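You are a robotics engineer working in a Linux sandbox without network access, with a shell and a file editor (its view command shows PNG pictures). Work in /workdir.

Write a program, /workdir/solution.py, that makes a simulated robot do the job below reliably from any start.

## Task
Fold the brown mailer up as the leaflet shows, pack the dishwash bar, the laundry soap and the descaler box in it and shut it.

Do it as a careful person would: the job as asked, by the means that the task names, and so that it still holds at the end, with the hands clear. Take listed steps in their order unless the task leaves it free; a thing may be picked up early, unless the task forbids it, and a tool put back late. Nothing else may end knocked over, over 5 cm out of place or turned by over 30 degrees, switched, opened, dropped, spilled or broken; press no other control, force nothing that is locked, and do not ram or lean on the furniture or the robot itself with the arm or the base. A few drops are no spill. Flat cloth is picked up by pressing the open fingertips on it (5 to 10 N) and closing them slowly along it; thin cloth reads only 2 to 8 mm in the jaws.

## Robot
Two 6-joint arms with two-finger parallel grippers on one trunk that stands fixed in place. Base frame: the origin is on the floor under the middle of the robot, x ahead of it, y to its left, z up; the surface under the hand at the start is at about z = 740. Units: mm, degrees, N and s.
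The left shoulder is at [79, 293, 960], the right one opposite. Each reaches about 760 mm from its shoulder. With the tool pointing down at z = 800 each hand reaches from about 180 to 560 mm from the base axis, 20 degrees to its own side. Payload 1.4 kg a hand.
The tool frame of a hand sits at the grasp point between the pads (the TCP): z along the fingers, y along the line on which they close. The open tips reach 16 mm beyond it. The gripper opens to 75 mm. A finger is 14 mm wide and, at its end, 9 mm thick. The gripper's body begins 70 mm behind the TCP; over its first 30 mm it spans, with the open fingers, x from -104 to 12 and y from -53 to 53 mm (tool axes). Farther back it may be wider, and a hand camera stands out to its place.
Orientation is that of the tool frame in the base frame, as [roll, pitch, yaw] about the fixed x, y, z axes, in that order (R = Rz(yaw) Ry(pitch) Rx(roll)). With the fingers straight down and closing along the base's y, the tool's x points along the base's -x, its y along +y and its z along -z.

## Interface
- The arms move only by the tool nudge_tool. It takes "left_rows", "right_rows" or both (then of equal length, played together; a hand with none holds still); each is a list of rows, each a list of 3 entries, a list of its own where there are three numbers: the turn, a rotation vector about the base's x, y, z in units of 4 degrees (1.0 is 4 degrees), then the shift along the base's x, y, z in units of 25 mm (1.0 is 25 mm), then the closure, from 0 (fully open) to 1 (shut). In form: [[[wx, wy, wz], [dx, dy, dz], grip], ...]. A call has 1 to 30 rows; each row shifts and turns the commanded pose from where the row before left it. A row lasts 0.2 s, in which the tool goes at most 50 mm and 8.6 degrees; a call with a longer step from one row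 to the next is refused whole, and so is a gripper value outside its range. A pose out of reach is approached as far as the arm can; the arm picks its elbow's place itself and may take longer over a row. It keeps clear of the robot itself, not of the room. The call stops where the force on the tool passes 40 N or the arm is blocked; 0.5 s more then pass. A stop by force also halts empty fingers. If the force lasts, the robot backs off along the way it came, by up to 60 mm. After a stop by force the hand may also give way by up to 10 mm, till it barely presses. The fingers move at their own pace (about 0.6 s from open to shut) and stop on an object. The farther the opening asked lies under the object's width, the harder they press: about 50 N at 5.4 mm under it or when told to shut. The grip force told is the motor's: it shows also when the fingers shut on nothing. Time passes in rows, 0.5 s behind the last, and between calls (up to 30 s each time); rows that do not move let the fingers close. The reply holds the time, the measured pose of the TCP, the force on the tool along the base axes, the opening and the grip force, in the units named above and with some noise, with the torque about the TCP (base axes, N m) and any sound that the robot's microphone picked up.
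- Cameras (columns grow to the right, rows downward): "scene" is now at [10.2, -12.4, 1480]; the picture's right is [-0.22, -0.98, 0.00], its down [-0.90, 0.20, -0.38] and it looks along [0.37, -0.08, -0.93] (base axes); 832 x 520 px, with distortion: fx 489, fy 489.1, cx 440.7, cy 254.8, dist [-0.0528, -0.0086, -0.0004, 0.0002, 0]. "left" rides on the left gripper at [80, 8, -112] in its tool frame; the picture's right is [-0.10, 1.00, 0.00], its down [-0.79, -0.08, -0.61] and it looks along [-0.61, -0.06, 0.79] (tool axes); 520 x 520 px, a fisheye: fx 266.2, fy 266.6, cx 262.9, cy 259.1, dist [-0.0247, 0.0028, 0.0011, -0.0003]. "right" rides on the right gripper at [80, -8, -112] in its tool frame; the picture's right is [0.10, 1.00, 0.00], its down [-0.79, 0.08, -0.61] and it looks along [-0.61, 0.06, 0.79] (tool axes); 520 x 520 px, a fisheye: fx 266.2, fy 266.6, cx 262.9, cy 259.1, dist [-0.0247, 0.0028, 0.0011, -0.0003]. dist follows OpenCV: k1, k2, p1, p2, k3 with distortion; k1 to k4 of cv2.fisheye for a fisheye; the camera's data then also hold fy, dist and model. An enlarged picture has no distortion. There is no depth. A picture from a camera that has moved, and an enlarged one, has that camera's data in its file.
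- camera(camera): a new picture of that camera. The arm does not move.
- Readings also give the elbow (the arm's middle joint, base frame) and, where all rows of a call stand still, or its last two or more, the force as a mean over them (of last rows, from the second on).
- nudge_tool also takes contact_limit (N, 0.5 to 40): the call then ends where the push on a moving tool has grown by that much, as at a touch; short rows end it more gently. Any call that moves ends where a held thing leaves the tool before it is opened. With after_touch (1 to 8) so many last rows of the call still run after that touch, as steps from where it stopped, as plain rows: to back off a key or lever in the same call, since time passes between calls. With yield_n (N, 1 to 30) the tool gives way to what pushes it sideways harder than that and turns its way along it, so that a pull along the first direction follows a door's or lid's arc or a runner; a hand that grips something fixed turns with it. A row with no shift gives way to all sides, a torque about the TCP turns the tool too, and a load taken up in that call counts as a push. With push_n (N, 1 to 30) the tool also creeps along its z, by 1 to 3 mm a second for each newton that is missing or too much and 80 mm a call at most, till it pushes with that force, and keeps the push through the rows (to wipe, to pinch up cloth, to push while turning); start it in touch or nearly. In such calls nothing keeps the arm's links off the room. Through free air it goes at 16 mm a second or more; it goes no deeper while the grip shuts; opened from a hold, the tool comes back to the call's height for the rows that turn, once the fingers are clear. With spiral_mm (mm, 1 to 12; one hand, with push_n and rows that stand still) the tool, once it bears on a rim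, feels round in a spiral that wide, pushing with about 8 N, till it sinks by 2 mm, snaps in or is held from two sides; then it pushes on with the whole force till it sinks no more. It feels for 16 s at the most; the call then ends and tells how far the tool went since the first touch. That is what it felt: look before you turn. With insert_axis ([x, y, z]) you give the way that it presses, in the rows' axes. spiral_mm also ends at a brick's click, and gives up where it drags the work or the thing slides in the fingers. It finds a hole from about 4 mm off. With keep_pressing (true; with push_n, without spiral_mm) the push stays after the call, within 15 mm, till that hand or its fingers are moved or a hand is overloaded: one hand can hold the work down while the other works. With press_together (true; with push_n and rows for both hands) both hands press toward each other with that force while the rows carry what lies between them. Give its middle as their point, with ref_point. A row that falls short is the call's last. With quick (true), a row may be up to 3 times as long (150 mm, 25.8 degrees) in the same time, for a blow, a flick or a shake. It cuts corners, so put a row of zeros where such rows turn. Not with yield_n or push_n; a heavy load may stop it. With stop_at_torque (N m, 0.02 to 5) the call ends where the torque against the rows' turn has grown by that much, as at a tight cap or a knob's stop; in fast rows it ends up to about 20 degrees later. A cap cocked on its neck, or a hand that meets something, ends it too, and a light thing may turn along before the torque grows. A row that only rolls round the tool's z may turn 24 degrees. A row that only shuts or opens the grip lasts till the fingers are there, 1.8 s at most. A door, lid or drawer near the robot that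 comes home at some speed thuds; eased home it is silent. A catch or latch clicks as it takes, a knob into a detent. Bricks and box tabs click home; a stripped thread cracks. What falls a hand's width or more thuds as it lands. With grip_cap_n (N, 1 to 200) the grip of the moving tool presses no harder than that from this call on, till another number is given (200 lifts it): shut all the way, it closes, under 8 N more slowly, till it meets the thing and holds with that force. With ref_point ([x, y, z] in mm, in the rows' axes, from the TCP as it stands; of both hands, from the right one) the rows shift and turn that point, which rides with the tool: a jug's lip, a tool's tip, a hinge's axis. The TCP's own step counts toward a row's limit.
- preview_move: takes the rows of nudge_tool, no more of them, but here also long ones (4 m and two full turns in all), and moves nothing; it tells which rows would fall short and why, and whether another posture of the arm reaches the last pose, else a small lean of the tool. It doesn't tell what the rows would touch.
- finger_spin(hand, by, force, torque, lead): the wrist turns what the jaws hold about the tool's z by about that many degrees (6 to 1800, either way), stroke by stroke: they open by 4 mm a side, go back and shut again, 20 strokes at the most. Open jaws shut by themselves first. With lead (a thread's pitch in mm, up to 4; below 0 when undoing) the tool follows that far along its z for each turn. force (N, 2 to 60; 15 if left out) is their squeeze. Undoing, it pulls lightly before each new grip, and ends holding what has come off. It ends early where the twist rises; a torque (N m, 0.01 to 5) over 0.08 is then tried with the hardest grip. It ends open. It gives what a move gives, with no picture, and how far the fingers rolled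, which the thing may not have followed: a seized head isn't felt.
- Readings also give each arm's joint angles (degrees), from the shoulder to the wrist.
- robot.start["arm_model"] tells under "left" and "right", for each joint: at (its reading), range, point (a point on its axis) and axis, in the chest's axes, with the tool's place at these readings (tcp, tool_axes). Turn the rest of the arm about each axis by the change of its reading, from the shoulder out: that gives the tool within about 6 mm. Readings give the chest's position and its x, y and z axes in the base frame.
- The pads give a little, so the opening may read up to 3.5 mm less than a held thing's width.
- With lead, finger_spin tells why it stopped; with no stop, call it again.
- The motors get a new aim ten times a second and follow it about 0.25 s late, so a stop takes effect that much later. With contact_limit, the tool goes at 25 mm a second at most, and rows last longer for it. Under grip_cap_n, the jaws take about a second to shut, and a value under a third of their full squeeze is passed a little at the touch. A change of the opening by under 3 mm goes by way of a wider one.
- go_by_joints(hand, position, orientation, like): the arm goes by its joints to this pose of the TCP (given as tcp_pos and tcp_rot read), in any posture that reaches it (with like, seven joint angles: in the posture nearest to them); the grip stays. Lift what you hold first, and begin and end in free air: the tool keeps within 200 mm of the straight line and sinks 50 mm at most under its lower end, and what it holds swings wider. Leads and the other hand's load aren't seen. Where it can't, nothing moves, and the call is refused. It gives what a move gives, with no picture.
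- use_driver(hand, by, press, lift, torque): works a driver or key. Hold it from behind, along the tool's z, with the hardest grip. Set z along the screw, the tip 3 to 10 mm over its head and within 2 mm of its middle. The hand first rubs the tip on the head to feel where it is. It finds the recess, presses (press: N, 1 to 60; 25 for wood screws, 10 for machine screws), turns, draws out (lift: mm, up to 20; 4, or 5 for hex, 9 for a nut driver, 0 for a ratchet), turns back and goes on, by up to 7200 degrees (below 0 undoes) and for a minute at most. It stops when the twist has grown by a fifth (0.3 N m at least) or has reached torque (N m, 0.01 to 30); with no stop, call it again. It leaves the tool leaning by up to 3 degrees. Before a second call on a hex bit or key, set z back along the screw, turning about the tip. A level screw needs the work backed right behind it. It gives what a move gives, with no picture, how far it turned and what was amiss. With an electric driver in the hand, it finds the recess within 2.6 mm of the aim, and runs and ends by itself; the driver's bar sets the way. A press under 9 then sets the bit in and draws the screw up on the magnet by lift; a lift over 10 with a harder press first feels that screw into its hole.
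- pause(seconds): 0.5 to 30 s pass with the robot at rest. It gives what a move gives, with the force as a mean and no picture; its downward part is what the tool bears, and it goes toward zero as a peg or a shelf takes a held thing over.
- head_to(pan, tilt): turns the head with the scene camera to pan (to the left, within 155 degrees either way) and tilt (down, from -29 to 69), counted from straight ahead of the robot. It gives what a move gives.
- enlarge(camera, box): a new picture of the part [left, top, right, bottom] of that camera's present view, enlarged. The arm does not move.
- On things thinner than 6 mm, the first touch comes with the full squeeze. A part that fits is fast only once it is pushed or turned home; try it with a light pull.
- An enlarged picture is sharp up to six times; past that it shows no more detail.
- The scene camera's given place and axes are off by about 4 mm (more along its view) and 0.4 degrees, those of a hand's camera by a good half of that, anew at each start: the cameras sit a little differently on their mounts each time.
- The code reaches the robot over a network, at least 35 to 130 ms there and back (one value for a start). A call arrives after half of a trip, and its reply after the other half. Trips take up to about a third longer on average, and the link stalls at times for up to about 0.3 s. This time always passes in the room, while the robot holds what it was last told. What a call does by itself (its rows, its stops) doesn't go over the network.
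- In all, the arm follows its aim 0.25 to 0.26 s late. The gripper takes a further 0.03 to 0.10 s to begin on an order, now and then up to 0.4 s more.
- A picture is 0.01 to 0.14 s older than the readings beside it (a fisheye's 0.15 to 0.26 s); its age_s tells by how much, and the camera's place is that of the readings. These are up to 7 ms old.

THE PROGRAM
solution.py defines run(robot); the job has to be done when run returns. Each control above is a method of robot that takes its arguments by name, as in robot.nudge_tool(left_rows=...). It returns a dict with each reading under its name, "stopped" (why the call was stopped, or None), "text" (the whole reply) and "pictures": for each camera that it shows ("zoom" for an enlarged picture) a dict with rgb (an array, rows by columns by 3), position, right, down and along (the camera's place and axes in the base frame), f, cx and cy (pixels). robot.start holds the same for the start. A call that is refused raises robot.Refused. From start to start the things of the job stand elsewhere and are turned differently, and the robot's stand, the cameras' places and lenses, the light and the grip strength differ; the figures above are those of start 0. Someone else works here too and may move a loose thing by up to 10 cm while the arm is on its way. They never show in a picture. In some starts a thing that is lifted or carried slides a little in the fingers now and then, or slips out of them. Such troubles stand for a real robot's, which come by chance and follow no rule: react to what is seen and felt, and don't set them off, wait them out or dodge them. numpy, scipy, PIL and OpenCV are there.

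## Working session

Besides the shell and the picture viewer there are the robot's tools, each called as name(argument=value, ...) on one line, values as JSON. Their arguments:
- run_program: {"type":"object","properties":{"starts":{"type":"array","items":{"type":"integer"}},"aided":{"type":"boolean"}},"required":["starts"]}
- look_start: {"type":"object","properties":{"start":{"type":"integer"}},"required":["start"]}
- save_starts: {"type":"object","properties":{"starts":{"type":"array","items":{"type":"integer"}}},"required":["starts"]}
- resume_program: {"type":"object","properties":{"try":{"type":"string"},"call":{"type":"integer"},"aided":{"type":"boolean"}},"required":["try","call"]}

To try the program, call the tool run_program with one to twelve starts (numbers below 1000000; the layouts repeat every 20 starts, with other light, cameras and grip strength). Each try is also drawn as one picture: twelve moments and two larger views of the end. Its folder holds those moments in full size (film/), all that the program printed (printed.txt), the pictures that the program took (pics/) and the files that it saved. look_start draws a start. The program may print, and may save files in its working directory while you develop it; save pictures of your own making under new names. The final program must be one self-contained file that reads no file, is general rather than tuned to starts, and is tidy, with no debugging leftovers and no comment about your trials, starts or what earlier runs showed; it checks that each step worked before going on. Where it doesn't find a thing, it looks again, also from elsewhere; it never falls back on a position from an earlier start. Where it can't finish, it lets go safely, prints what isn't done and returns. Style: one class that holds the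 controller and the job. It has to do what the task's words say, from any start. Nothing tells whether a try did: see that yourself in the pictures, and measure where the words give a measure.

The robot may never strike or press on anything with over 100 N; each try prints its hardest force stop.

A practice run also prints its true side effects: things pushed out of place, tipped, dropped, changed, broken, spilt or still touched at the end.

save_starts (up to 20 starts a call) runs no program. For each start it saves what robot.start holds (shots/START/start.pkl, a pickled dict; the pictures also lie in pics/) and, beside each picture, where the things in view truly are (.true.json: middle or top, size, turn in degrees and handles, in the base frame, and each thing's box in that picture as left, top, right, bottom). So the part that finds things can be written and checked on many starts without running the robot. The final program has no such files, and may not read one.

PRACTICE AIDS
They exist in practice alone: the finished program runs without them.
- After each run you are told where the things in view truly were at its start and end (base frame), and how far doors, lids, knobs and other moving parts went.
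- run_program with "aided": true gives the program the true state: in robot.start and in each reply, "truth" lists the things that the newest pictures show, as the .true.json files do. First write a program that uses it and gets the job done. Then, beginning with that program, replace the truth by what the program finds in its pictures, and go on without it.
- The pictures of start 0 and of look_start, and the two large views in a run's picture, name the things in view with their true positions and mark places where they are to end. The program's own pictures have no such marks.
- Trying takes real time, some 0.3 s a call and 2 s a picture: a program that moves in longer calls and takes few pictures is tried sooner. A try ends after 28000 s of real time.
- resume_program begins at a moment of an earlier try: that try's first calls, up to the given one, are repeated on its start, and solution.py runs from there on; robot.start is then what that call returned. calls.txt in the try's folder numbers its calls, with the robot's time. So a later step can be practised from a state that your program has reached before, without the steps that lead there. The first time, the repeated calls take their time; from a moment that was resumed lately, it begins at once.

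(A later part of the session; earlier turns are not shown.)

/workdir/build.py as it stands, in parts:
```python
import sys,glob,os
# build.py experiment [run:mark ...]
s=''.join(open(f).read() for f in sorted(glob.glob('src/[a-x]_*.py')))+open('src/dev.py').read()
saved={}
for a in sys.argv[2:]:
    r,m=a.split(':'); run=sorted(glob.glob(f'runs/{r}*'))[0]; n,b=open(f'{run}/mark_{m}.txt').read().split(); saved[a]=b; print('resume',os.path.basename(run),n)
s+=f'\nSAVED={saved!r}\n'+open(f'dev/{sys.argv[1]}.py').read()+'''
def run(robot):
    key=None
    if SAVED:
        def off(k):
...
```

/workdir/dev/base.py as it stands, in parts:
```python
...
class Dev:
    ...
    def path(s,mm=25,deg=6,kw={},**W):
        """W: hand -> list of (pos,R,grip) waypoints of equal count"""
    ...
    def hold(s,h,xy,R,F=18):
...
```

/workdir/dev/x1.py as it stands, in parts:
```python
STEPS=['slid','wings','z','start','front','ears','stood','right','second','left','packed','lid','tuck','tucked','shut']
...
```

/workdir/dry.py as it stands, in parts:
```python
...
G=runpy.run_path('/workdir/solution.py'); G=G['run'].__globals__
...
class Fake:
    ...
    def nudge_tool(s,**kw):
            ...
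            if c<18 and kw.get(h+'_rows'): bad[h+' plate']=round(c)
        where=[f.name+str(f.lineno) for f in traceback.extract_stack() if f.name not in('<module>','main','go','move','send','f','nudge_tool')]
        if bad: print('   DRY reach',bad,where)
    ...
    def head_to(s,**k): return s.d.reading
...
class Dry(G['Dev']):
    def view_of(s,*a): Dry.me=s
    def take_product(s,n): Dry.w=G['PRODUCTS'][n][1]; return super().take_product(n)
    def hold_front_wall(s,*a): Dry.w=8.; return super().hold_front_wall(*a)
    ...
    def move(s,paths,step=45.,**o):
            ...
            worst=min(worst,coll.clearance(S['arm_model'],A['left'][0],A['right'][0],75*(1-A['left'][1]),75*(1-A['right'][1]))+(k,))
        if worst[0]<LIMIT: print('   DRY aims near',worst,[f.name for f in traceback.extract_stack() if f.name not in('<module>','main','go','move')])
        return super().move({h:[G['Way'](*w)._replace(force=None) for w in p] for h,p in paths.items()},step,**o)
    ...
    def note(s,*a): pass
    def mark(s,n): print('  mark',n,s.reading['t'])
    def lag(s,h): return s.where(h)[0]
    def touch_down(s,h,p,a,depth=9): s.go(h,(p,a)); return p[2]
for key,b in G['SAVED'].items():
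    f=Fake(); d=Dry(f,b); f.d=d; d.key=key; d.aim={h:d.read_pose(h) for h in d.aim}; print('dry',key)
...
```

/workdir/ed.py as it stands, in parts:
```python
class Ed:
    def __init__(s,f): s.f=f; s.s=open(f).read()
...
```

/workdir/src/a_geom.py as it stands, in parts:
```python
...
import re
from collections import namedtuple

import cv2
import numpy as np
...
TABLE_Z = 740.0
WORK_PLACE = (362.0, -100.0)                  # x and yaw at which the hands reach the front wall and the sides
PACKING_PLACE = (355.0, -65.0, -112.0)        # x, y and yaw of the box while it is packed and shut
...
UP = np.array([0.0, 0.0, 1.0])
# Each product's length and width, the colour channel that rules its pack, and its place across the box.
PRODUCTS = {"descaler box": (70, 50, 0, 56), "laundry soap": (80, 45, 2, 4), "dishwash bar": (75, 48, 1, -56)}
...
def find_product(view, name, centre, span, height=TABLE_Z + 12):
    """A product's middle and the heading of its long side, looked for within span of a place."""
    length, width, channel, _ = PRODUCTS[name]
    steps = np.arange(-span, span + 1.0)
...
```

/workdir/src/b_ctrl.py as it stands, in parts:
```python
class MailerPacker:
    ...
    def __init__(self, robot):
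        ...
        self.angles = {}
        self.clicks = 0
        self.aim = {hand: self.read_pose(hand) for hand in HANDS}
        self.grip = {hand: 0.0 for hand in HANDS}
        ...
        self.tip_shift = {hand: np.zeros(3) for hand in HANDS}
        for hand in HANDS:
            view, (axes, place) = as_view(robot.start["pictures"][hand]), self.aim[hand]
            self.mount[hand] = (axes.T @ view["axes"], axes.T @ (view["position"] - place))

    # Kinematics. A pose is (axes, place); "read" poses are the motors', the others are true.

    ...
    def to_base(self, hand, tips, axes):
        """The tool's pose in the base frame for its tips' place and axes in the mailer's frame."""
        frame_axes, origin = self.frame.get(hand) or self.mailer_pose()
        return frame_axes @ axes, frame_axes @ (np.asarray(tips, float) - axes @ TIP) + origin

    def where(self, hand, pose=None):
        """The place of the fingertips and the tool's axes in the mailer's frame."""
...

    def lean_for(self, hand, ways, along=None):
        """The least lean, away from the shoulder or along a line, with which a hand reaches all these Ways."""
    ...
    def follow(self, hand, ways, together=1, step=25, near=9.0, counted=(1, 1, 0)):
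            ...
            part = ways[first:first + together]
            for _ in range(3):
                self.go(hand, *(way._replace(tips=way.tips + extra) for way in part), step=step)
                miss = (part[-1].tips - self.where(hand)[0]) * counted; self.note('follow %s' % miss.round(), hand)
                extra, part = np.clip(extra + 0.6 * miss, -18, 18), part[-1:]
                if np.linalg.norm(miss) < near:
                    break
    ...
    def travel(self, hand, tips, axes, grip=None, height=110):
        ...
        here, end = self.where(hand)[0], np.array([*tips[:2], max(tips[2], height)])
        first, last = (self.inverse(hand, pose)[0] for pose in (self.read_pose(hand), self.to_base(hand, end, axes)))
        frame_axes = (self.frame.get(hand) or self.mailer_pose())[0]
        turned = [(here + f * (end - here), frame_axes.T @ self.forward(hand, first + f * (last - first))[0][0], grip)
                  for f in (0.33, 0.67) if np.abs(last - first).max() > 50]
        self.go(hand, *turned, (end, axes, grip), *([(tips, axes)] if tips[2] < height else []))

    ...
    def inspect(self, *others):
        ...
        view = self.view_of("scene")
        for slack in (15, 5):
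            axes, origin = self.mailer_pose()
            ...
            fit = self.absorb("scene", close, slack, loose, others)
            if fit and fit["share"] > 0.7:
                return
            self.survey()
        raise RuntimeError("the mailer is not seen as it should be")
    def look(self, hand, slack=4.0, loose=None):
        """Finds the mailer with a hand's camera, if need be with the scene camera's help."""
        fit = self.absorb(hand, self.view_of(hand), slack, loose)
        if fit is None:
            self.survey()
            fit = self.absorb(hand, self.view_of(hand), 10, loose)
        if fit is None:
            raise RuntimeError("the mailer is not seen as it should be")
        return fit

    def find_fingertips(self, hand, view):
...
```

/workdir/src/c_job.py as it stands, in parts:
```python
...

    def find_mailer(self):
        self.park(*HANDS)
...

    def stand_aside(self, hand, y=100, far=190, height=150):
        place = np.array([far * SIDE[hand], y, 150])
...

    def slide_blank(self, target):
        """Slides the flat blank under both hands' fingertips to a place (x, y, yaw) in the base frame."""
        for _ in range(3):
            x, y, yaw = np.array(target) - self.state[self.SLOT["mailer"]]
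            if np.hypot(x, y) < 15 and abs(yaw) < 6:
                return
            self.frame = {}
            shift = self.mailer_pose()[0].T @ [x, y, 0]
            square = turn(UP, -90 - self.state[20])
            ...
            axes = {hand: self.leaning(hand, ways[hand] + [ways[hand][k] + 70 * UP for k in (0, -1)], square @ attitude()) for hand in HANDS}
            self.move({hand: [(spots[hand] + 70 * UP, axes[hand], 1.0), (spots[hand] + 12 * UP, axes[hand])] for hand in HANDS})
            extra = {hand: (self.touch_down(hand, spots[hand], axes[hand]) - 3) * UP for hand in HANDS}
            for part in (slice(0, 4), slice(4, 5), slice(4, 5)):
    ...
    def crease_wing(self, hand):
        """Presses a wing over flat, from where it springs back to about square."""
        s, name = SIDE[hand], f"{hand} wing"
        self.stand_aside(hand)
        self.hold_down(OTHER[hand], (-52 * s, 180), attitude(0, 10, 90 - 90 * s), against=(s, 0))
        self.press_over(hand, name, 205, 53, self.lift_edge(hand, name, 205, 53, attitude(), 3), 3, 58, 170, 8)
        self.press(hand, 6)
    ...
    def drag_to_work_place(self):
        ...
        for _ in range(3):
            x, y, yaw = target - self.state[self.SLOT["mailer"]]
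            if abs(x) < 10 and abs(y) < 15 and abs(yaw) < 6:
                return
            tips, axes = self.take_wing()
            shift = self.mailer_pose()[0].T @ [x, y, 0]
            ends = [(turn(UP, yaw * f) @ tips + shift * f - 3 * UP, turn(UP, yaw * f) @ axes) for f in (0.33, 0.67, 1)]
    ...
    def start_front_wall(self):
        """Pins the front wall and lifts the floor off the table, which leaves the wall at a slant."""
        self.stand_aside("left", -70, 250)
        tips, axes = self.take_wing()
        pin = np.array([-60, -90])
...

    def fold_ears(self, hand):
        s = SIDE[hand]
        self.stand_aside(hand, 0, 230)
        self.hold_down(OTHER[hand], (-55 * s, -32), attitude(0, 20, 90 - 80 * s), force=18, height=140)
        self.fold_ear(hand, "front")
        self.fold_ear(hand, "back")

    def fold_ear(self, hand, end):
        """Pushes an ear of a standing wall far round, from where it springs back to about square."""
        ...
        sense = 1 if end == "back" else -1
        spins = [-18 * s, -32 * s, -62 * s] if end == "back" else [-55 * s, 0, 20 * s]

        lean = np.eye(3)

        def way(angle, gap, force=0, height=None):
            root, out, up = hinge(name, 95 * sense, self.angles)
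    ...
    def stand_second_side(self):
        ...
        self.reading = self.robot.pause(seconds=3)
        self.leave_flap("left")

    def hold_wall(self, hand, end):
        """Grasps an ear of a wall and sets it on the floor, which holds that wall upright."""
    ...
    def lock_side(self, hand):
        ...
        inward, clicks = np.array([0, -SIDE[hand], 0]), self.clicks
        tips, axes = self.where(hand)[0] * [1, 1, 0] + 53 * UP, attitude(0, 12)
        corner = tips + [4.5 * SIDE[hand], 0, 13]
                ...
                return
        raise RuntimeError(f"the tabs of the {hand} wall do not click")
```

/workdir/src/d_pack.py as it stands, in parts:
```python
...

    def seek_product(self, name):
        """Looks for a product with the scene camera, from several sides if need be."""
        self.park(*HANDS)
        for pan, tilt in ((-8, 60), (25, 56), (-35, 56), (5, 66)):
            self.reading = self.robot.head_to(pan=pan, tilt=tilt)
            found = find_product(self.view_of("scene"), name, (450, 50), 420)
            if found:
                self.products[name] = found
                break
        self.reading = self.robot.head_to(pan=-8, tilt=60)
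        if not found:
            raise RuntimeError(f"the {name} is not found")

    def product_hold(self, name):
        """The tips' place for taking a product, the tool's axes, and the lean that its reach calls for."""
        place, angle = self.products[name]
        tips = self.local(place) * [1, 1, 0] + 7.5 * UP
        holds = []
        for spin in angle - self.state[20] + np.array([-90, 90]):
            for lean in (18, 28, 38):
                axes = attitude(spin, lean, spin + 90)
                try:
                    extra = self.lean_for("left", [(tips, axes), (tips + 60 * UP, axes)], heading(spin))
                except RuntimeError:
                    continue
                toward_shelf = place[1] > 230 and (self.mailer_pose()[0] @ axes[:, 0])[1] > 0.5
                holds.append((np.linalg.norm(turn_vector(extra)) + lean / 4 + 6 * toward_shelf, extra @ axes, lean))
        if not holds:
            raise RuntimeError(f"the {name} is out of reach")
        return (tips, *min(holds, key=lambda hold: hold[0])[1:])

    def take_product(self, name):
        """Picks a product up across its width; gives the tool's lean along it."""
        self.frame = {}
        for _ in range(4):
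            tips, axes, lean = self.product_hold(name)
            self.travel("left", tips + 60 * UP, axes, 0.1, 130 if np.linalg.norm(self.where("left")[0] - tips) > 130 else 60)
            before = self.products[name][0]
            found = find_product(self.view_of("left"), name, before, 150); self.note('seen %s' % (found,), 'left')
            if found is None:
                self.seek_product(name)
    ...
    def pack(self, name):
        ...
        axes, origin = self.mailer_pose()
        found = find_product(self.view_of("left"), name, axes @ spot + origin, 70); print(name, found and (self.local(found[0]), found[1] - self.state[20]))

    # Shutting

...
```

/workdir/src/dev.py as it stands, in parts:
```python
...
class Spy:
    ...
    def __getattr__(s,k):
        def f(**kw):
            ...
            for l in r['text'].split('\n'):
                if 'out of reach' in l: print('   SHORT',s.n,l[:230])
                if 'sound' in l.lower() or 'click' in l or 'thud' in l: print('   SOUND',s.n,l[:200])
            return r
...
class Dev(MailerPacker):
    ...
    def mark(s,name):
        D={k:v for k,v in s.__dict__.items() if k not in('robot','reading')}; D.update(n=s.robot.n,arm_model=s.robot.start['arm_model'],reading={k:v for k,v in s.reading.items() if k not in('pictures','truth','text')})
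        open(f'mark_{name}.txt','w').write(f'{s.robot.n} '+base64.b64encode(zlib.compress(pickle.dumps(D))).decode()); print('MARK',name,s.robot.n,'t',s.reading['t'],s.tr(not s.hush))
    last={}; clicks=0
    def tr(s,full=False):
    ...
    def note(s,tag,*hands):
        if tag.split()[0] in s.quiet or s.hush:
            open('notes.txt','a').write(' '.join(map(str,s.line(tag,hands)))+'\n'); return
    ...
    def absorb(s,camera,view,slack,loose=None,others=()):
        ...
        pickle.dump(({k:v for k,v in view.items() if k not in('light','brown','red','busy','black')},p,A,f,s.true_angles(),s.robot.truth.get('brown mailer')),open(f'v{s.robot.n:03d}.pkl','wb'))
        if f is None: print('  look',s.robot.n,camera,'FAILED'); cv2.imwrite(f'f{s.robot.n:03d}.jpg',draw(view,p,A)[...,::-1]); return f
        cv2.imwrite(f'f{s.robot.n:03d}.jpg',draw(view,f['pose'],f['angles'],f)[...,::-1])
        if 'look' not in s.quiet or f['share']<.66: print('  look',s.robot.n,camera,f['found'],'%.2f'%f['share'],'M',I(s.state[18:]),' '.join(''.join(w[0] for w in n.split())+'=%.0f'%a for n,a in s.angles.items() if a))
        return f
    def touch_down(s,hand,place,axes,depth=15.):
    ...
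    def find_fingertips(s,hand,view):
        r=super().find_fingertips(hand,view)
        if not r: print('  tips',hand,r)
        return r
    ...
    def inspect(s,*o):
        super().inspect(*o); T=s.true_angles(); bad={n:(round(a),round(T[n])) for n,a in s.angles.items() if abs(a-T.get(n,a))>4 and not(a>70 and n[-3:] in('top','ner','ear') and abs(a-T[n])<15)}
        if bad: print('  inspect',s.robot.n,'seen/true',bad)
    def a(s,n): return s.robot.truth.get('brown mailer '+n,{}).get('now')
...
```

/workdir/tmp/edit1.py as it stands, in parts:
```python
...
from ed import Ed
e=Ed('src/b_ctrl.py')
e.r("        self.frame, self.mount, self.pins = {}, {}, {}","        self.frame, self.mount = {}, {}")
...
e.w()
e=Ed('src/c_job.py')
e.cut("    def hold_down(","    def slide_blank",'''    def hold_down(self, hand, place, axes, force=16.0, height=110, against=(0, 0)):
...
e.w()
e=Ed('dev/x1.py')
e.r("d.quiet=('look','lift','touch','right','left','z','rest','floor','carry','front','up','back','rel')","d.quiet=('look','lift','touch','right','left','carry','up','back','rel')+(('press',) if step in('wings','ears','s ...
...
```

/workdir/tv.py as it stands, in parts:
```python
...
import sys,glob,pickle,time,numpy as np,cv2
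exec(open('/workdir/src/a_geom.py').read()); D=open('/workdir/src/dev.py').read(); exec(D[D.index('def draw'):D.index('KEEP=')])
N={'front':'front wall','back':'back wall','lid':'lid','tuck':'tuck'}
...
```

View /workdir/tmp/m.png

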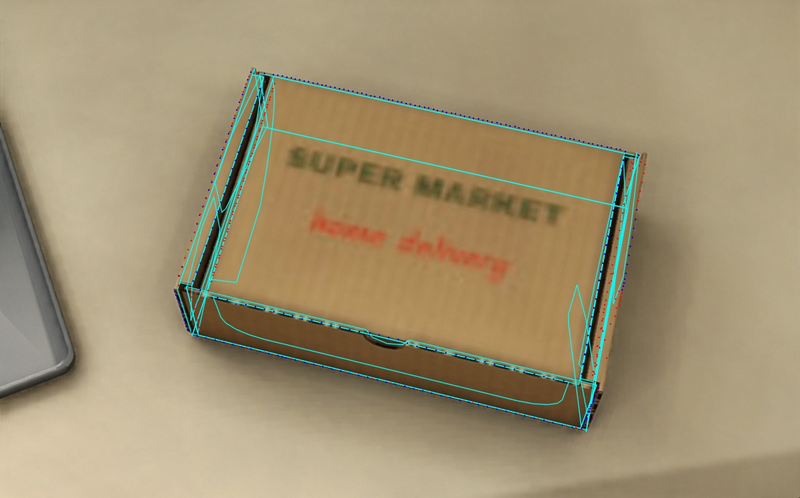

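```bash
cd /workdir && cat > tmp/e.py <<'E'
from ed import Ed
(Ed('src/b_ctrl.py').r('''        self.clicks = 0
''','''        self.products = {}
        self.clicks = 0
''').r('''            if fit and fit["share"] > 0.7:
                return
            self.survey()''','''            if fit and fit["share"] > enough:
                return
            self.survey()''').r('for slack in (15, 5):','for slack, enough in ((15, 0.7), (5, 0.55)):')
.r('''        fit = self.absorb(hand, self.view_of(hand), slack, loose)
        if fit is None:
            self.survey()
            fit = self.absorb(hand, self.view_of(hand), 10, loose)
        if fit is None:
            raise RuntimeError("the mailer is not seen as it should be")
        return fit
''','''        place = self.mailer_pose()[1]
        fit = self.absorb(hand, self.view_of(hand), slack, loose)
        if fit is None:
            self.survey()
            fit = self.absorb(hand, self.view_of(hand), 10, loose)
        if fit is None:
            raise RuntimeError("the mailer is not seen as it should be")
        if np.linalg.norm(self.mailer_pose()[1] - place) > 15 + 2.5 * slack:
            raise RuntimeError("the mailer has moved")
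''').w())
(Ed('src/c_job.py').cut('    def find_mailer','    def stand_aside','''    def get_clear(self):
        """Lets go of any card and backs both hands out of the work."""
        for hand in HANDS:
            tips, axes = self.where(hand)
            width = self.reading[f"{hand}_gripper_width"]
            grip = max(0.0, 0.7 - width / 75) if 0.8 < width < 20 else self.grip[hand]
            if np.linalg.norm(tips) < 400:
                self.move({hand: [(tips, axes), (tips, axes, grip)]})
                self.move({hand: [(tips - 60 * axes[:, 2], axes)]}, step=25)

    def find_mailer(self):
        for pan, tilt in ((-8, 60), (-25, 56), (12, 56)):
            self.reading = self.robot.head_to(pan=pan, tilt=tilt)
            self.state[self.SLOT["mailer"]] = [330, -140, -90]
            if self.survey(span=240, twist=60):
                return
        raise RuntimeError("the flat mailer is not found")

    def calibrate(self, hand):
        """Looks at the flat blank from several postures, which gives the arm's joint offsets."""
        s = SIDE[hand]
        measured = False
        for tips, spin, lean in (((50 * s, 110, 120), 0, 10), ((120 * s, 150, 80), 45 * s, 15), ((90 * s, 90, 90), -35 * s, 0)):
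            square = turn(UP, -90 - self.state[20])
            tips = square @ tips
            while np.linalg.norm(self.from_shoulder(hand, tips)[:2]) > 590:
                tips -= 0.02 * self.from_shoulder(hand, tips) * [1, 1, 0]
            self.go(hand, (tips, self.leaning(hand, [tips], square @ attitude(spin, lean)), 0.0))
            view = self.view_of(hand)
            if not measured and self.find_fingertips(hand, view):
                measured = True
                view = self.view_of(hand)
            if self.absorb(hand, view, 0.3) is None:
                self.look(hand, slack=40)
        self.park(hand)

    def get_ready(self):
        self.park(*HANDS)
        self.find_mailer()
        for name in PRODUCTS:
            self.seek_product(name)
        self.calibrate("right")
        self.calibrate("left")

''').r('''    def slide_blank(self, target):
        """Slides the flat blank under both hands' fingertips to a place (x, y, yaw) in the base frame."""
''','''    def slide_blank(self):
        """Slides the flat blank under both hands' fingertips to where both reach its lid."""
        target = self.clear_of_tray(*CREASING_PLACE)
''').r('''            x, y, yaw = np.array(target) - self.state[self.SLOT["mailer"]]
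            if np.hypot(x, y) < 15 and abs(yaw) < 6:
                return
            self.frame = {}
''','''            x, y, yaw = target - self.state[self.SLOT["mailer"]]
            if np.hypot(x, y) < 18 and abs(yaw) < 7:
                return
            self.frame = {}
''').r('''            self.move({hand: [(spots[hand] + 70 * UP, axes[hand], 1.0), (spots[hand] + 12 * UP, axes[hand])] for hand in HANDS})
''','''            for hand in HANDS:
                self.travel(hand, spots[hand] + 70 * UP, axes[hand], 1.0, 70)
            self.look("right")
            self.go_both({hand: [(spots[hand] + 12 * UP, axes[hand])] for hand in HANDS})
''').r('''        s, name = SIDE[hand], f"{hand} wing"
        self.stand_aside(hand)
''','''        s, name = SIDE[hand], f"{hand} wing"
        self.slide_blank()
        self.stand_aside(hand)
''').r('''        self.stand_aside("left", -70, 250)
        tips, axes = self.take_wing()''','''        self.drag_to_work_place()
        self.stand_aside("left", -70, 250)
        tips, axes = self.take_wing()''')
.cut('    def fold_ears','    def fold_ear(','').r('''        lean = np.eye(3)

        def way(angle, gap''','''        self.stand_aside(hand, 0, 230)
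        self.hold_down(OTHER[hand], (-55 * s, -32), attitude(0, 20, 90 - 80 * s), force=18, height=140)
        lean = np.eye(3)

        def way(angle, gap''').r('''else [-55 * s, 0, 20 * s]

''','''else [-55 * s, 0, 20 * s]
''').r('''        raise RuntimeError(f"the tabs of the {hand} wall do not click")''','''        raise RuntimeError(f"the tabs of the {hand} wall do not click")

    def finish_first_side(self):
        self.hold_wall("left", "back")
        self.roll_side("right")
        self.lock_side("right")
        self.rise("right", 100)
        self.let_go("left")
        self.angles["back"] = 87.0

    def finish_second_side(self):
        tips, axes = self.take_box()
        self.go("right", Way(tips, axes, None, -8 * UP))
        self.roll_side("left")
        self.let_go("right")
        self.stand_aside("right", 0, 230)
        self.lock_side("left")
        self.rise("left", 100)
''').r('''        self.leave_flap("left")
''','''        self.leave_flap("left")
        self.let_go("right")
''').w())
(Ed('src/b_ctrl.py').r('''        frame_axes, origin = self.frame.get(hand) or self.mailer_pose()
        shoulder = frame_axes.T @ (self.robot.start["arm_model"][hand]["point"][0] + self.chest - origin)
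        outward = np.mean([way[0] for way in ways], 0) - shoulder
''','''        outward = self.from_shoulder(hand, np.mean([way[0] for way in ways], 0))
''').r('''    def lean_for(''','''    def from_shoulder(self, hand, tips):
        frame_axes, origin = self.frame.get(hand) or self.mailer_pose()
        return tips - frame_axes.T @ (self.robot.start["arm_model"][hand]["point"][0] + self.chest - origin)

    def lean_for(''').w())
Ed('src/a_geom.py').r('WORK_PLACE = ','CREASING_PLACE = (315.0, -58.0)               # x and yaw of the blank while its wings and back wall are folded\nWORK_PLACE = ').w()
open('src/e_main.py','w').write('''
    # The job

    def steps(self):
        """The steps in their order: what each does, how, the crease angles it aims at, and the least that will do."""
        steps = [(f"crease the {hand} wing", partial(self.crease_wing, hand), {f"{hand} wing": 92}, 80)
                 for hand in HANDS[::-1]]
        steps += [("fold up the back wall", self.raise_back_wall, {"back": 78, "lid": -78}, 68),
                  ("start the front wall", self.start_front_wall, {"front": 40}, 24),
                  ("fold up the front wall", self.raise_front_wall, {"front": 88}, 80)]
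        steps += [(f"fold in the {hand} {end} ear", partial(self.fold_ear, hand, end), {f"{hand} {end} ear": 92}, 84)
                  for hand in HANDS for end in ("front", "back")]
        for hand, stand, finish in (("right", self.stand_first_side, self.finish_first_side),
                                    ("left", self.stand_second_side, self.finish_second_side)):
            steps += [(f"fold up the {hand} wall", stand, {f"{hand} outer": 42}, 28),
                      (f"roll and lock the {hand} wall", finish, {f"{hand} outer": 90, f"{hand} top": 85, f"{hand} inner": 95}, None)]
        steps += [(f"pack the {name}", partial(self.pack, name), {}, None) for name in PRODUCTS]
        steps += [("raise the lid", self.raise_lid, {"lid": -5}, -20),
                  ("fold the tuck", self.bend_tuck, {"tuck": 68}, 55),
                  ("put the tuck in", self.tuck_in, {"lid": 73, "tuck": 100}, 64),
                  ("shut the lid", self.press_lid, {"lid": 90, "tuck": 90}, 86)]
        return steps

    def attempt(self, step, goal, least):
        """Does a step, and again if need be, until the first crease of its goal is seen at the least angle.

        A step without such an angle has to get through its own checks.
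        """
        for _ in range(4):
            before, trouble = {name: self.angles.get(name, 0.0) for name in goal}, None
            try:
                step()
            except (RuntimeError, self.robot.Refused) as error:
                trouble = error; self.note('! %s' % error, *HANDS)
                self.get_clear()
            self.inspect(*({name: before[name] + share * (goal[name] - before[name]) for name in goal}
                           for share in (0, 0.33, 0.67, 1) if goal))
            if trouble is None if least is None else self.angles.get(next(iter(goal)), 0.0) >= least:
                return
        raise RuntimeError(trouble or "the card does not stay folded")

    def do_job(self):
        left_to_do = self.steps()
        try:
            self.get_ready()
            while left_to_do:
                self.attempt(*left_to_do[0][1:])
                del left_to_do[0]
        except (RuntimeError, self.robot.Refused) as trouble:
            print(f"Stopped because {trouble}. Not done: {', '.join(step[0] for step in left_to_do)}.")
            self.get_clear()
        else:
            print("The mailer is folded, packed and shut.")
''')
Ed('src/a_geom.py').r('from collections import namedtuple\n','from collections import namedtuple\nfrom functools import partial\n').w()
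open('dev/x1.py','w').write('''STEPS='wr wl z start front lfe lbe rfe rbe stood right second left p1 p2 p3 lid tuck tucked shut'.split()
import sys
LOUD=ARGS.get('loud','').split(','); LAST=ARGS.get('last','shut')
def main(d):
    d.quiet=('look','touch'); d.hush=True
    if not d.key: d.get_ready(); d.mark('ready')
    at=d.key.split(':')[1] if d.key else 'ready'
    for tag,step in list(zip(STEPS,d.steps()))[STEPS.index(at)+1 if at!='ready' else 0:STEPS.index(LAST)+1]:
        d.hush=tag not in LOUD; d.tag=tag
        d.attempt(*step[1:]); d.mark(tag)
''')
(Ed('src/dev.py').cut("print('MARK',name","    last={}","s.summary(name)\n").r('''    last={}; clicks=0''','''    def summary(s,name):
        T=s.true_angles(); keys={'wr':['right wing'],'wl':['left wing'],'z':['back','lid'],'start':['front'],'front':['front'],'lfe':['left front ear'],'lbe':['left back ear'],'rfe':['right front ear'],'rbe':['right back ear','back','front'],'stood':['right outer','front'],'right':['right top','right inner'],'second':['left outer'],'left':['left top','left inner'],'lid':['lid'],'tuck':['tuck'],'tucked':['lid'],'shut':['lid']}.get(name,[])
        print(f'[{name}',s.robot.n,*['%.0f/%.0f'%(s.angles.get(k,0),T.get(k,-1)) for k in keys],end='] ' if s.hush else ']\\n'); open('notes.txt','a').write(f'MARK {name} {s.robot.n} {s.tr(True)}\\n')
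    last={}; tag=''
''').r("if tag.split()[0] in s.quiet or s.hush:","if tag[0]=='!': print('\\n',s.robot.n,s.tag,tag); tag=tag[:20]\n        if tag.split()[0] in s.quiet or s.hush:")
.r("if 'look' not in s.quiet or f['share']<.66: print(","print(file=open('notes.txt','a') if 'look' in s.quiet else None,*(").r("for n,a in s.angles.items() if a))\n        return f","for n,a in s.angles.items() if a)))\n        return f")
.r("print('  look',s.robot.n,camera,'FAILED')","print('(nofit',s.robot.n,camera[0],end=') ')")
.r("if bad: print('  inspect',s.robot.n,'seen/true',bad)","if bad: open('notes.txt','a').write(f'inspect {s.robot.n} seen/true {bad}\\n')")
.r("print('   STOP',s.n,re.sub(r'stopped in |the force on the tool passed its limit |\\(the readings.*|; the commanded.*','',r['stopped'])[:160])","open('notes.txt','a').write(f\"STOP {s.n} {r['stopped'][:200]}\\n\"); print('(stop',s.n,'slid' if 'left the tool' in r['stopped'] else r['stopped'][11:50],end=') ')")
.r("print('   SOUND',s.n,l[:200])","print('(',s.n,l[:60],end=') ')").r("print('   SHORT',s.n,l[:230])","print('(SHORT',s.n,l[:5],l[l.find('(row'):][:90],end=') ')").r("print('  tips',hand,r)","print('(notips',hand,end=') ')").w())
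(Ed('build.py').r("for a in sys.argv[2:]:","ARGS=dict(a.split('=') for a in sys.argv[2:] if '=' in a)\nfor a in sys.argv[2:]:\n    if '=' in a: continue").r("s+=f'\\nSAVED={saved!r}\\n'","s+=f'\\nSAVED={saved!r}\\nARGS={ARGS!r}\\n'").w())
Ed('src/d_pack.py').r('''; print(name, found and (self.local(found[0]), found[1] - self.state[20]))''','''; self.note('lies %s' % (found and (self.local(found[0]), found[1] - self.state[20]),))''').w()
E
PYTHONPATH=. python3 tmp/e.py && tail -c 200 src/c_job.py && python3 build.py x1 && python3 - <<'E'
import json,glob
for k in range(20):
    T={}
    for f in glob.glob(f'/workdir/shots/{k}/pics/*.true.json'):
        d=json.load(open(f)); 
        for t in (d if isinstance(d,list) else d.get('things',d)): T[t['name']]=t
    g=lambda n: (T[n]['centre'][:2]+[T[n]['yaw']]) if n in T else None
    print(k,*[[round(v) for v in g(n)] if g(n) else None for n in('brown mailer','descaler box','laundry soap','dishwash bar')])
E
```

```text
", Way(tips, axes, None, -8 * UP))
        self.roll_side("left")
        self.let_go("right")
        self.stand_aside("right", 0, 230)
        self.lock_side("left")
        self.rise("left", 100)

0 [272, -117, -77] [362, 177, 102] [446, 189, 98] [530, 202, 95]
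1 [221, -178, -94] [402, 178, -88] [317, 180, -91] [232, 182, -95]
2 [325, -84, -100] [402, 225, 97] [486, 230, 94] [571, 236, 91]
3 [286, -107, -83] [288, 281, 93] [373, 280, 89] [458, 279, 86]
4 [285, -275, -74] [462, 173, -91] [377, 180, -95] [292, 187, -98]
5 [302, -256, -55] [281, 133, 102] [365, 145, 98] [449, 157, 95]
6 [282, -136, -116] [434, 232, -102] [352, 254, -105] [270, 276, -108]
7 [284, -142, -83] [430, 188, -97] [346, 203, -100] [263, 218, -104]
8 [235, -159, -92] [263, 291, 77] [345, 267, 74] [427, 243, 70]
9 [383, -268, -71] [558, 57, -177] [558, 142, 180] [559, 227, 176]
10 [306, -153, -72] [435, 296, 90] [520, 291, 87] [605, 286, 83]
11 [285, -186, -88] [328, 220, 81] [411, 202, 78] [494, 184, 74]
12 [376, -54, -97] [555, 313, 15] [572, 230, 12] [590, 147, 8]
13 [332, -106, -83] [349, 252, 78] [431, 230, 75] [513, 208, 72]
14 [324, -141, -85] [346, 190, 107] [428, 210, 104] [511, 231, 101]
15 [320, -86, -61] [440, 239, -98] [357, 256, -102] [274, 273, -105]
16 [271, -28, -122] [283, 280, 90] [368, 275, 86] [453, 269, 83]
17 [333, -169, -89] [520, 127, -103] [439, 151, -107] [358, 175, -110]
18 [266, -117, -72] [342, 257, 83] [426, 241, 79] [509, 225, 76]
19 [432, -200, -97] [651, 130, -86] [566, 129, -90] [481, 129, -93]
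```

```bash
cd /workdir && cat > tmp/e.py <<'E'
from ed import Ed
(Ed('dry.py').cut("for key,b in G['SAVED']",None,'''    def find_mailer(s): s.state[18:]=TRUE['brown mailer']
    def seek_product(s,n): s.products[n]=(np.array([*TRUE[n][:2],752.]),TRUE[n][2])
    def find_fingertips(s,*a): return True
    def absorb(s,*a): return {}
    def attempt(s,step,goal,least):
        try: step()
        except RuntimeError as e: print('   GAVE UP',s.tag,e,[f.name+str(f.lineno) for f in traceback.extract_tb(e.__traceback__)[1:]])
        s.park('left','right'); s.angles.update(goal)
import json,glob
if G['SAVED']:
  for key,b in G['SAVED'].items():
    f=Fake(); d=Dry(f,b); f.d=d; d.key=key; d.aim={h:d.read_pose(h) for h in d.aim}; print('dry',key); G['main'](d)
else:
  for k in map(int,sys.argv[2:]):
    TRUE={}; S=pickle.load(open(f'/workdir/shots/{k}/start.pkl','rb')); print('start',k)
    for fn in glob.glob(f'/workdir/shots/{k}/pics/*.true.json'):
        D=json.load(open(fn))
        for t in (D if isinstance(D,list) else D.get('things',D)): TRUE[t['name']]=t['centre'][:2]+[t['yaw']] if 'centre' in t and 'yaw' in t else None
    f=Fake(); d=Dry(f); f.d=d; d.key=None
    try: G['main'](d)
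    except RuntimeError as e: print('GAVE UP',e,[f.name for f in traceback.extract_tb(e.__traceback__)[1:]])
''').r("def mark(s,n): print('  mark',n,s.reading['t'])","def mark(s,n): pass").r("not in('<module>','main','go','move','send','f','nudge_tool')","not in('<module>','main','go','move','send','f','nudge_tool','attempt')").r("not in('<module>','main','go','move')","not in('<module>','main','go','move','attempt')").w())
E
PYTHONPATH=. python3 tmp/e.py; nproc; time (seq 0 19 | xargs -P 8 -I{} sh -c 'OMP_NUM_THREADS=1 python3 dry.py 30 {} > tmp/dry_{}.txt 2>&1'); for k in $(seq 0 19); do cat tmp/dry_$k.txt | sed 's/array//g; s/np.float64//g; s/  */ /g' | cut -c1-190; done
```

```text
2
start 0
 DRY aims near (29, 'j5', 'j5', 3) ['finish_first_side', 'lock_side']
start 1
 DRY aims near (22, 'j5', 'j5', 3) ['finish_first_side', 'lock_side']
 DRY near (20, 'j5', 'j5', 10) ['finish_first_side1235', 'lock_side1226']
 DRY aims near (23, 'j5', 'j5', 0) ['finish_first_side', 'lock_side']
 DRY near (20, 'j5', 'j5', 1) ['finish_first_side1235', 'lock_side1227']
 DRY reach {'left plate': 17} ['pack1317', 'take_product39', 'take_product1293', 'travel632']
 DRY reach {'left plate': 9} ['pack1317', 'take_product39', 'take_product1303']
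 DRY reach {'left plate': 8} ['pack1317', 'take_product39', 'take_product1304']
 DRY reach {'left plate': 6} ['pack1317', 'take_product39', 'take_product1305', 'touch_down63']
 DRY reach {'left plate': 7} ['pack1317', 'take_product39', 'take_product1306']
 DRY reach {'left plate': 16} ['pack1317', 'take_product39', 'take_product1307']
start 2
 DRY aims near (19, 'j5', 'j5', 3) ['finish_first_side', 'lock_side']
 DRY near (19, 'j5', 'j5', 8) ['finish_first_side1235', 'lock_side1226']
 DRY aims near (20, 'j5', 'j5', 0) ['finish_first_side', 'lock_side']
 DRY near (19, 'j5', 'j5', 1) ['finish_first_side1235', 'lock_side1227']
start 3
 DRY aims near (18, 'j5', 'j5', 3) ['finish_first_side', 'lock_side']
 DRY near (19, 'j5', 'j5', 9) ['finish_first_side1235', 'lock_side1226']
 DRY aims near (19, 'j5', 'j5', 0) ['finish_first_side', 'lock_side']
 DRY near (19, 'j5', 'j5', 1) ['finish_first_side1235', 'lock_side1227']
start 4
 DRY aims near (29, 'j5', 'j5', 3) ['finish_first_side', 'lock_side']
 DRY aims near (29, 'j5', 'j5', 0) ['finish_first_side', 'lock_side']
start 5
start 6
 DRY aims near (18, 'j5', 'j5', 3) ['finish_first_side', 'lock_side']
 DRY near (18, 'j5', 'j5', 9) ['finish_first_side1235', 'lock_side1226']
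 DRY aims near (19, 'j5', 'j5', 0) ['finish_first_side', 'lock_side']
 DRY near (18, 'j5', 'j5', 1) ['finish_first_side1235', 'lock_side1227']
start 7
 DRY aims near (21, 'j5', 'j5', 3) ['finish_first_side', 'lock_side']
 DRY near (20, 'j5', 'j5', 9) ['finish_first_side1235', 'lock_side1226']
 DRY aims near (22, 'j5', 'j5', 0) ['finish_first_side', 'lock_side']
 DRY near (20, 'j5', 'j5', 1) ['finish_first_side1235', 'lock_side1227']
start 8
 DRY aims near (18, 'j5', 'j5', 3) ['finish_first_side', 'lock_side']
 DRY near (19, 'j5', 'j5', 9) ['finish_first_side1235', 'lock_side1226']
 DRY aims near (19, 'j5', 'j5', 0) ['finish_first_side', 'lock_side']
 DRY near (19, 'j5', 'j5', 1) ['finish_first_side1235', 'lock_side1227']
start 9
 DRY aims near (28, 'fin', 'body', 2) ['crease_wing', 'lift_edge']
 DRY aims near (28, 'fin', 'body', 2) ['crease_wing', 'lift_edge']
 DRY aims near (29, 'j5', 'j5', 3) ['finish_first_side', 'lock_side']
 DRY aims near (29, 'j5', 'j5', 0) ['finish_first_side', 'lock_side']
start 10
 DRY aims near (18, 'j5', 'j5', 3) ['finish_first_side', 'lock_side']
 DRY near (19, 'j5', 'j5', 9) ['finish_first_side1235', 'lock_side1226']
 DRY aims near (19, 'j5', 'j5', 0) ['finish_first_side', 'lock_side']
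 DRY near (19, 'j5', 'j5', 1) ['finish_first_side1235', 'lock_side1227']
start 11
 DRY aims near (20, 'j5', 'j5', 3) ['finish_first_side', 'lock_side']
 DRY near (19, 'j5', 'j5', 10) ['finish_first_side1235', 'lock_side1226']
 DRY aims near (21, 'j5', 'j5', 0) ['finish_first_side', 'lock_side']
 DRY near (19, 'j5', 'j5', 1) ['finish_first_side1235', 'lock_side1227']
start 12
 DRY aims near (18, 'j5', 'j5', 3) ['finish_first_side', 'lock_side']
 DRY near (18, 'j5', 'j5', 10) ['finish_first_side1235', 'lock_side1226']
 DRY aims near (19, 'j5', 'j5', 0) ['finish_first_side', 'lock_side']
 DRY near (18, 'j5', 'j5', 1) ['finish_first_side1235', 'lock_side1227']
start 13
 DRY aims near (18, 'j5', 'j5', 3) ['finish_first_side', 'lock_side']
 DRY near (18, 'j5', 'j5', 9) ['finish_first_side1235', 'lock_side1226']
 DRY aims near (19, 'j5', 'j5', 0) ['finish_first_side', 'lock_side']
 DRY near (18, 'j5', 'j5', 1) ['finish_first_side1235', 'lock_side1227']
start 14
 DRY aims near (22, 'j5', 'j5', 3) ['finish_first_side', 'lock_side']
 DRY near (20, 'j5', 'j5', 9) ['finish_first_side1235', 'lock_side1226']
 DRY aims near (22, 'j5', 'j5', 0) ['finish_first_side', 'lock_side']
 DRY near (20, 'j5', 'j5', 1) ['finish_first_side1235', 'lock_side1227']
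start 15
 DRY aims near (18, 'j5', 'j5', 3) ['finish_first_side', 'lock_side']
 DRY near (19, 'j5', 'j5', 9) ['finish_first_side1235', 'lock_side1226']
 DRY aims near (19, 'j5', 'j5', 0) ['finish_first_side', 'lock_side']
 DRY near (19, 'j5', 'j5', 1) ['finish_first_side1235', 'lock_side1227']
start 16
 DRY aims near (18, 'j5', 'j5', 3) ['finish_first_side', 'lock_side']
 DRY near (19, 'j5', 'j5', 9) ['finish_first_side1235', 'lock_side1226']
 DRY aims near (19, 'j5', 'j5', 0) ['finish_first_side', 'lock_side']
 DRY near (19, 'j5', 'j5', 1) ['finish_first_side1235', 'lock_side1227']
start 17
start 18
 DRY aims near (18, 'j5', 'j5', 3) ['finish_first_side', 'lock_side']
 DRY near (19, 'j5', 'j5', 9) ['finish_first_side1235', 'lock_side1226']
 DRY aims near (19, 'j5', 'j5', 0) ['finish_first_side', 'lock_side']
 DRY near (19, 'j5', 'j5', 1) ['finish_first_side1235', 'lock_side1227']
start 19
 DRY reach {'left plate': 2} ['crease_wing935', 'slide_blank853']
 DRY reach {'left plate': 2} ['crease_wing935', 'slide_blank853']
 DRY reach {'left': ('row', 13, ([647., 140., 882.]), ([ 10., 73., 17., 66., 57., -74.]), (1.9))} ['pack1317', 'take_product39', 'take_product1293', 'travel632']
 DRY reach {'left plate': 7} ['pack1326']
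 DRY reach {'left plate': 7} ['pack1327', 'touch_down63']
 DRY reach {'left plate': 7} ['pack1328']
 DRY reach {'left plate': 7} ['pack1329']
 DRY reach {'left': ('row', 11, ([566., 137., 884.]), ([ 14., 73., 11., 88., 63., -74.]), (1.6))} ['pack1317', 'take_product39', 'take_product1293', 'travel632']
real	2m11.875s
user	4m19.082s
sys	0m1.761s
```

```bash
cd /workdir && cat > tmp/e.py <<'E'
from ed import Ed
(Ed('src/a_geom.py').cut('# Each product\'s length','RULING','''SLOTS = (58, 7, -56)                         # where the products go across the box, in the order of packing
# Each product's length and width, and the colour channel that rules its pack.
PRODUCTS = {"descaler box": (70, 50, 0), "laundry soap": (80, 45, 2), "dishwash bar": (75, 48, 1)}
''').r('length, width, channel, _ =','length, width, channel =').w())
(Ed('src/b_ctrl.py').r('''        self.products = {}
''','''        self.products, self.packed = {}, []
''').r('''        first, last = (self.inverse(hand, pose)[0] for pose in (self.read_pose(hand), self.to_base(hand, end, axes)))
''','''        high = self.leaning(hand, [end], axes) if tips[2] < height else axes
        first, last = (self.inverse(hand, pose)[0] for pose in (self.read_pose(hand), self.to_base(hand, end, high)))
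''').r('self.go(hand, *turned, (end, axes, grip),','self.go(hand, *turned, (end, high, grip),').w())
(Ed('src/c_job.py').r('''        for _ in range(3):
            x, y, yaw = target - self.state[self.SLOT["mailer"]]
            if np.hypot(x, y) < 18 and abs(yaw) < 7:
                return
''','''        for _ in range(5):
            x, y, yaw = target - self.state[self.SLOT["mailer"]]
            if np.hypot(x, y) < 18 and abs(yaw) < 7:
                return
            x, y, yaw = np.array([x, y, yaw]) / max(1, np.hypot(x, y) / 90, abs(yaw) / 40)
''').r('53 * UP, attitude(0, 12)','53 * UP, attitude(0, 20)').w())
(Ed('src/d_pack.py').cut('    def seek_product','    # Shutting','''    def seek_product(self, name):
        """Looks for a product with the scene camera, from several sides if need be."""
        self.park(*HANDS)
        found = find_product(self.view_of("scene"), name, (450, 50), 420)
        for pan, tilt in ((25, 56), (5, 66), (-35, 56), (-8, 60)):
            if found:
                break
            self.reading = self.robot.head_to(pan=pan, tilt=tilt)
            found = find_product(self.view_of("scene"), name, (450, 50), 420)
            self.reading = self.robot.head_to(pan=-8, tilt=60)
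        if not found:
            raise RuntimeError(f"the {name} is not found")
        self.products[name] = found

    def in_box(self, name):
        return (np.abs(self.local(self.products[name][0])[:2]) < [85, 50]).all()

    def product_hold(self, name):
        """How to take a product: the tips' place, the tool's axes, its lean along the product and across it."""
        place, angle = self.products[name]
        tips = self.local(place) * [1, 1, 0] + 7.5 * UP
        off_robot = turn(self.mailer_pose()[0][1], np.interp(place[0], [230, 260], [12, 0]))
        holds = []
        for spin in angle - self.state[20] + np.array([-90, 90]):
            for lean in (18, 28, 38):
                axes = off_robot @ attitude(spin, lean, spin + 90)
                try:
                    extra = self.lean_for("left", [(tips, axes), (tips + 45 * UP, axes)], heading(spin))
                except RuntimeError:
                    continue
                tilt = np.linalg.norm(turn_vector(extra))
                toward_shelf = place[1] > 230 and (self.mailer_pose()[0] @ axes[:, 0])[1] > 0.5
                holds.append((tilt + lean / 4 + 6 * toward_shelf, extra @ axes, lean, tilt))
        if not holds:
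            raise RuntimeError(f"the {name} is out of reach")
        return (tips, *min(holds, key=lambda hold: hold[0])[1:])

    def draw_nearer(self, name):
        """Hooks a fingertip behind a product that is too far off to be grasped, and draws it in."""
        tips, axes, _, _ = self.product_hold(name)
        away = axes[:, 1] * [1, 1, 0] * np.sign(axes[:, 1] @ self.from_shoulder("left", tips * [1, 1, 0] + 220 * UP))
        away /= np.linalg.norm(away)
        behind = tips + (PRODUCTS[name][1] / 2 + 13) * away + 3 * UP
        axes = self.lean_for("left", [(behind, axes), (behind + 40 * UP, axes)], away) @ axes
        self.go("left", (behind + 40 * UP, axes, 1.0), (behind + 10 * UP, axes), step=25)
        behind[2] = self.touch_down("left", behind - 3 * UP, axes, 9) + 4
        self.go("left", (behind, axes), (behind - 70 * away, axes), step=12); self.note('drawn', 'left')
        self.go("left", (behind - 60 * away, axes), (behind - 60 * away + 45 * UP, axes), step=25)
        self.products[name] = (self.products[name][0] - 60 * self.mailer_pose()[0] @ away, self.products[name][1])

    def take_product(self, name):
        """Picks a product up across its width; gives the tool's lean along it."""
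        self.frame = {}
        for _ in range(8):
            tips, axes, lean, tilt = self.product_hold(name)
            over = tips + (45 + tilt) * UP
            self.travel("left", over, self.leaning("left", [over], axes), 0.1,
                        130 if np.linalg.norm(self.where("left")[0] - tips) > 130 else 45)
            before = self.products[name][0]
            found = find_product(self.view_of("left"), name, before, 150); self.note('seen %s %d' % (found, tilt), 'left')
            if found is None:
                self.seek_product(name)
                continue
            self.products[name] = found
            if np.linalg.norm(found[0] - before) > 20:
                continue
            tips, axes, lean, tilt = self.product_hold(name)
            if tilt > 11:
                self.draw_nearer(name)
                continue
            self.go("left", (tips + 25 * UP, axes), (tips + 14 * UP, axes), step=25)
            tips[2] += 33 * abs(axes[2, 1])
            self.go("left", (tips + 4 * UP, axes), step=12)
            tips[2] = self.touch_down("left", tips - 4 * UP, axes, 8) + 2.5 - 10 * abs(axes[2, 1])
            self.go("left", (tips, axes))
            self.go("left", (tips, axes, 1.0), grip_cap_n=30); self.note('took', 'left')
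            self.go("left", (tips + 40 * UP, axes), step=20)
            if self.holds(name):
                return lean
            self.go("left", (tips + 3 * UP, axes), (tips + 3 * UP, axes, 0.1), (tips + 45 * UP, axes), grip_cap_n=200)
        raise RuntimeError(f"the {name} could not be taken")

    def holds(self, name):
        return abs(self.reading["left_gripper_width"] - PRODUCTS[name][1]) < 6

    def pack(self):
        """Lays the nearest loose product in the box, the hand leaning away from the nearer side wall."""
        loose = [name for name in PRODUCTS if name not in self.packed]
        name = min(loose, key=lambda n: np.linalg.norm(self.from_shoulder("left", self.local(self.products[n][0]))))
        self.seek_product(name)
        if not self.in_box(name):
            x = SLOTS[len(self.packed)]
            axes = turn([0, 1, 0], -x / 6) @ attitude(0, self.take_product(name))
            spot = np.array([x, -3, 6 + abs(x) / 16])
            self.travel("left", spot + 95 * UP, axes, None, 110)
            self.look("left", slack=40); self.note('over', 'left')
            if not self.holds(name):
                raise RuntimeError(f"the {name} has slipped out of the jaws")
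            aside = np.array([-12 * (abs(x) < 20), 0, 0])
            self.follow("left", [Way(spot + aside + 62 * UP, axes)], near=2.5)
            spot[:2] = self.aimed("left")[:2]
            self.go("left", (spot + 10 * UP, axes), step=18)
            spot[2] = self.touch_down("left", spot + 4 * UP, axes, 18) + 1.5
            self.go("left", (spot, axes), (spot - 1.2 * aside, axes), step=12); self.note('down', 'left')
            self.go("left", (*self.where("left"), 1 - (PRODUCTS[name][1] + 5) / 75), grip_cap_n=200)
            self.rise("left", 110)
            self.seek_product(name); self.note('lies %s' % ((self.local(self.products[name][0]), self.products[name][1] - self.state[20]),))
            if not self.in_box(name):
                raise RuntimeError(f"the {name} is not in the box")
        self.packed.append(name)

''').w())
Ed('src/e_main.py').r('''[(f"pack the {name}", partial(self.pack, name), {}, None) for name in PRODUCTS]''','''[(f"pack the {which} product", self.pack, {}, None) for which in ("first", "second", "third")]''').w()
(Ed('dry.py').r("    def seek_product(s,n): s.products[n]=(np.array([*TRUE[n][:2],752.]),TRUE[n][2])","    def seek_product(s,n):\n        s.park('left','right'); s.products[n]=(np.array([*TRUE[n][:2],752.]),TRUE[n][2])\n    def in_box(s,n): return s.__dict__.get('took')==n\n    def draw_nearer(s,n): print('   draw',n,s.products[n][0],s.product_hold(n)[2:]); super().draw_nearer(n)")
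.r("Dry.w=G['PRODUCTS'][n][1];","Dry.w=G['PRODUCTS'][n][1]; s.took=n;").w())
E
PYTHONPATH=. python3 tmp/e.py; python3 build.py x1; echo 1 2 9 10 12 19 | tr ' ' '\n' | xargs -P 2 -I{} sh -c 'OMP_NUM_THREADS=1 python3 dry.py 30 {} > tmp/dry_{}.txt 2>&1'; for k in 1 2 9 10 12 19; do cat tmp/dry_$k.txt | sed 's/array//g; s/np.float64//g; s/  */ /g' | cut -c1-190; done
```

```text
start 1
 DRY aims near (21, 'j5', 'j5', 3) ['finish_first_side', 'lock_side']
 DRY near (19, 'j5', 'j5', 9) ['finish_first_side1238', 'lock_side1229']
 DRY aims near (21, 'j5', 'j5', 0) ['finish_first_side', 'lock_side']
 DRY near (19, 'j5', 'j5', 1) ['finish_first_side1238', 'lock_side1230']
start 2
 DRY aims near (19, 'j5', 'j5', 3) ['finish_first_side', 'lock_side']
 DRY near (19, 'j5', 'j5', 9) ['finish_first_side1238', 'lock_side1229']
 DRY aims near (19, 'j5', 'j5', 0) ['finish_first_side', 'lock_side']
 DRY near (19, 'j5', 'j5', 1) ['finish_first_side1238', 'lock_side1230']
start 9
 DRY aims near (28, 'fin', 'body', 2) ['crease_wing', 'lift_edge']
 DRY aims near (28, 'fin', 'body', 2) ['crease_wing', 'lift_edge']
 DRY aims near (22, 'j5', 'j5', 3) ['finish_first_side', 'lock_side']
 DRY near (18, 'j5', 'j5', 10) ['finish_first_side1238', 'lock_side1229']
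 DRY aims near (22, 'j5', 'j5', 0) ['finish_first_side', 'lock_side']
 DRY near (18, 'j5', 'j5', 1) ['finish_first_side1238', 'lock_side1230']
start 10
 DRY aims near (19, 'j5', 'j5', 3) ['finish_first_side', 'lock_side']
 DRY near (20, 'j5', 'j5', 9) ['finish_first_side1238', 'lock_side1229']
 DRY aims near (20, 'j5', 'j5', 0) ['finish_first_side', 'lock_side']
 DRY near (20, 'j5', 'j5', 1) ['finish_first_side1238', 'lock_side1230']
start 12
 DRY aims near (19, 'j5', 'j5', 3) ['finish_first_side', 'lock_side']
 DRY near (20, 'j5', 'j5', 9) ['finish_first_side1238', 'lock_side1229']
 DRY aims near (20, 'j5', 'j5', 0) ['finish_first_side', 'lock_side']
 DRY near (20, 'j5', 'j5', 1) ['finish_first_side1238', 'lock_side1230']
start 19
 draw descaler box [651. 130. 752.] (38, (15.000000000000002))
```

```bash
cd /workdir && cat > tmp/p2.py <<'E'
import sys; sys.path.insert(0,'/workdir')
from plan import *
for pl in ((362,-80,-100),(362,-130,-100),(362,-200,-100),(352,-80,-94),(372,-80,-106)):
  place(*pl); A={'back':78,'left back ear':90}
  def pl_(a):
    root,out,up=hinge('left back ear',102,{**A,'back':a}); return root+40*swing(out,up,90)[0]
  ax=attitude(0,10); ax=P.lean_for('left',[(pl_(75),ax),(pl_(75)+60*UP,ax),(pl_(92)-6*UP,turn([1,0,0],20)@ax)],np.array([0,1,0]))@ax
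  L=Way(pl_(92),turn([1,0,0],18)@ax,1.); print(pl,L.tips,L.axes[:,2]*100,end=' ')
  for lean in (-8,0,6,12,20,30):
    tips=np.array([104,-22,53.]); c=tips+[4.5,0,13]; R=turn([0,-1,0],26)
    W=Way(c+R@(tips-c),R@attitude(0,lean),1.); print(lean,arms(L,W)[0],int(P.reaches('right',*W[:2])),plate('right',W),end=' | ')
  print()
E
python3 tmp/p2.py
```

```text
(362, -80, -100) [-105.   25.   36.] [  0.  47. -88.] -8 38 1 120 | 0 34 1 100 | 6 22 1 84 | 12 15 1 68 | 20 17 1 47 | 30 32 1 21 | 
(362, -130, -100) [-105.   25.   36.] [  0.  47. -88.] -8 40 1 120 | 0 34 1 100 | 6 23 1 84 | 12 15 1 68 | 20 14 1 47 | 30 30 1 21 | 
(362, -200, -100) [-105.   25.   36.] [  0.  62. -79.] -8 63 1 120 | 0 45 1 100 | 6 37 1 84 | 12 32 1 68 | 20 19 1 47 | 30 18 1 21 | 
(352, -80, -94) [-105.   25.   36.] [  0.  47. -88.] -8 38 1 116 | 0 32 1 96 | 6 20 1 81 | 12 11 1 66 | 20 11 1 45 | 30 27 1 19 | 
(372, -80, -106) [-105.   25.   36.] [  0.  47. -88.] -8 39 1 125 | 0 35 1 104 | 6 24 1 88 | 12 19 1 72 | 20 22 1 50 | 30 34 1 23 | 
```

```bash
cd /workdir && sed -i 's/53 \* UP, attitude(0, 20)/53 * UP, attitude()/' src/c_job.py && python3 build.py x1
```

```text
(no output)
```

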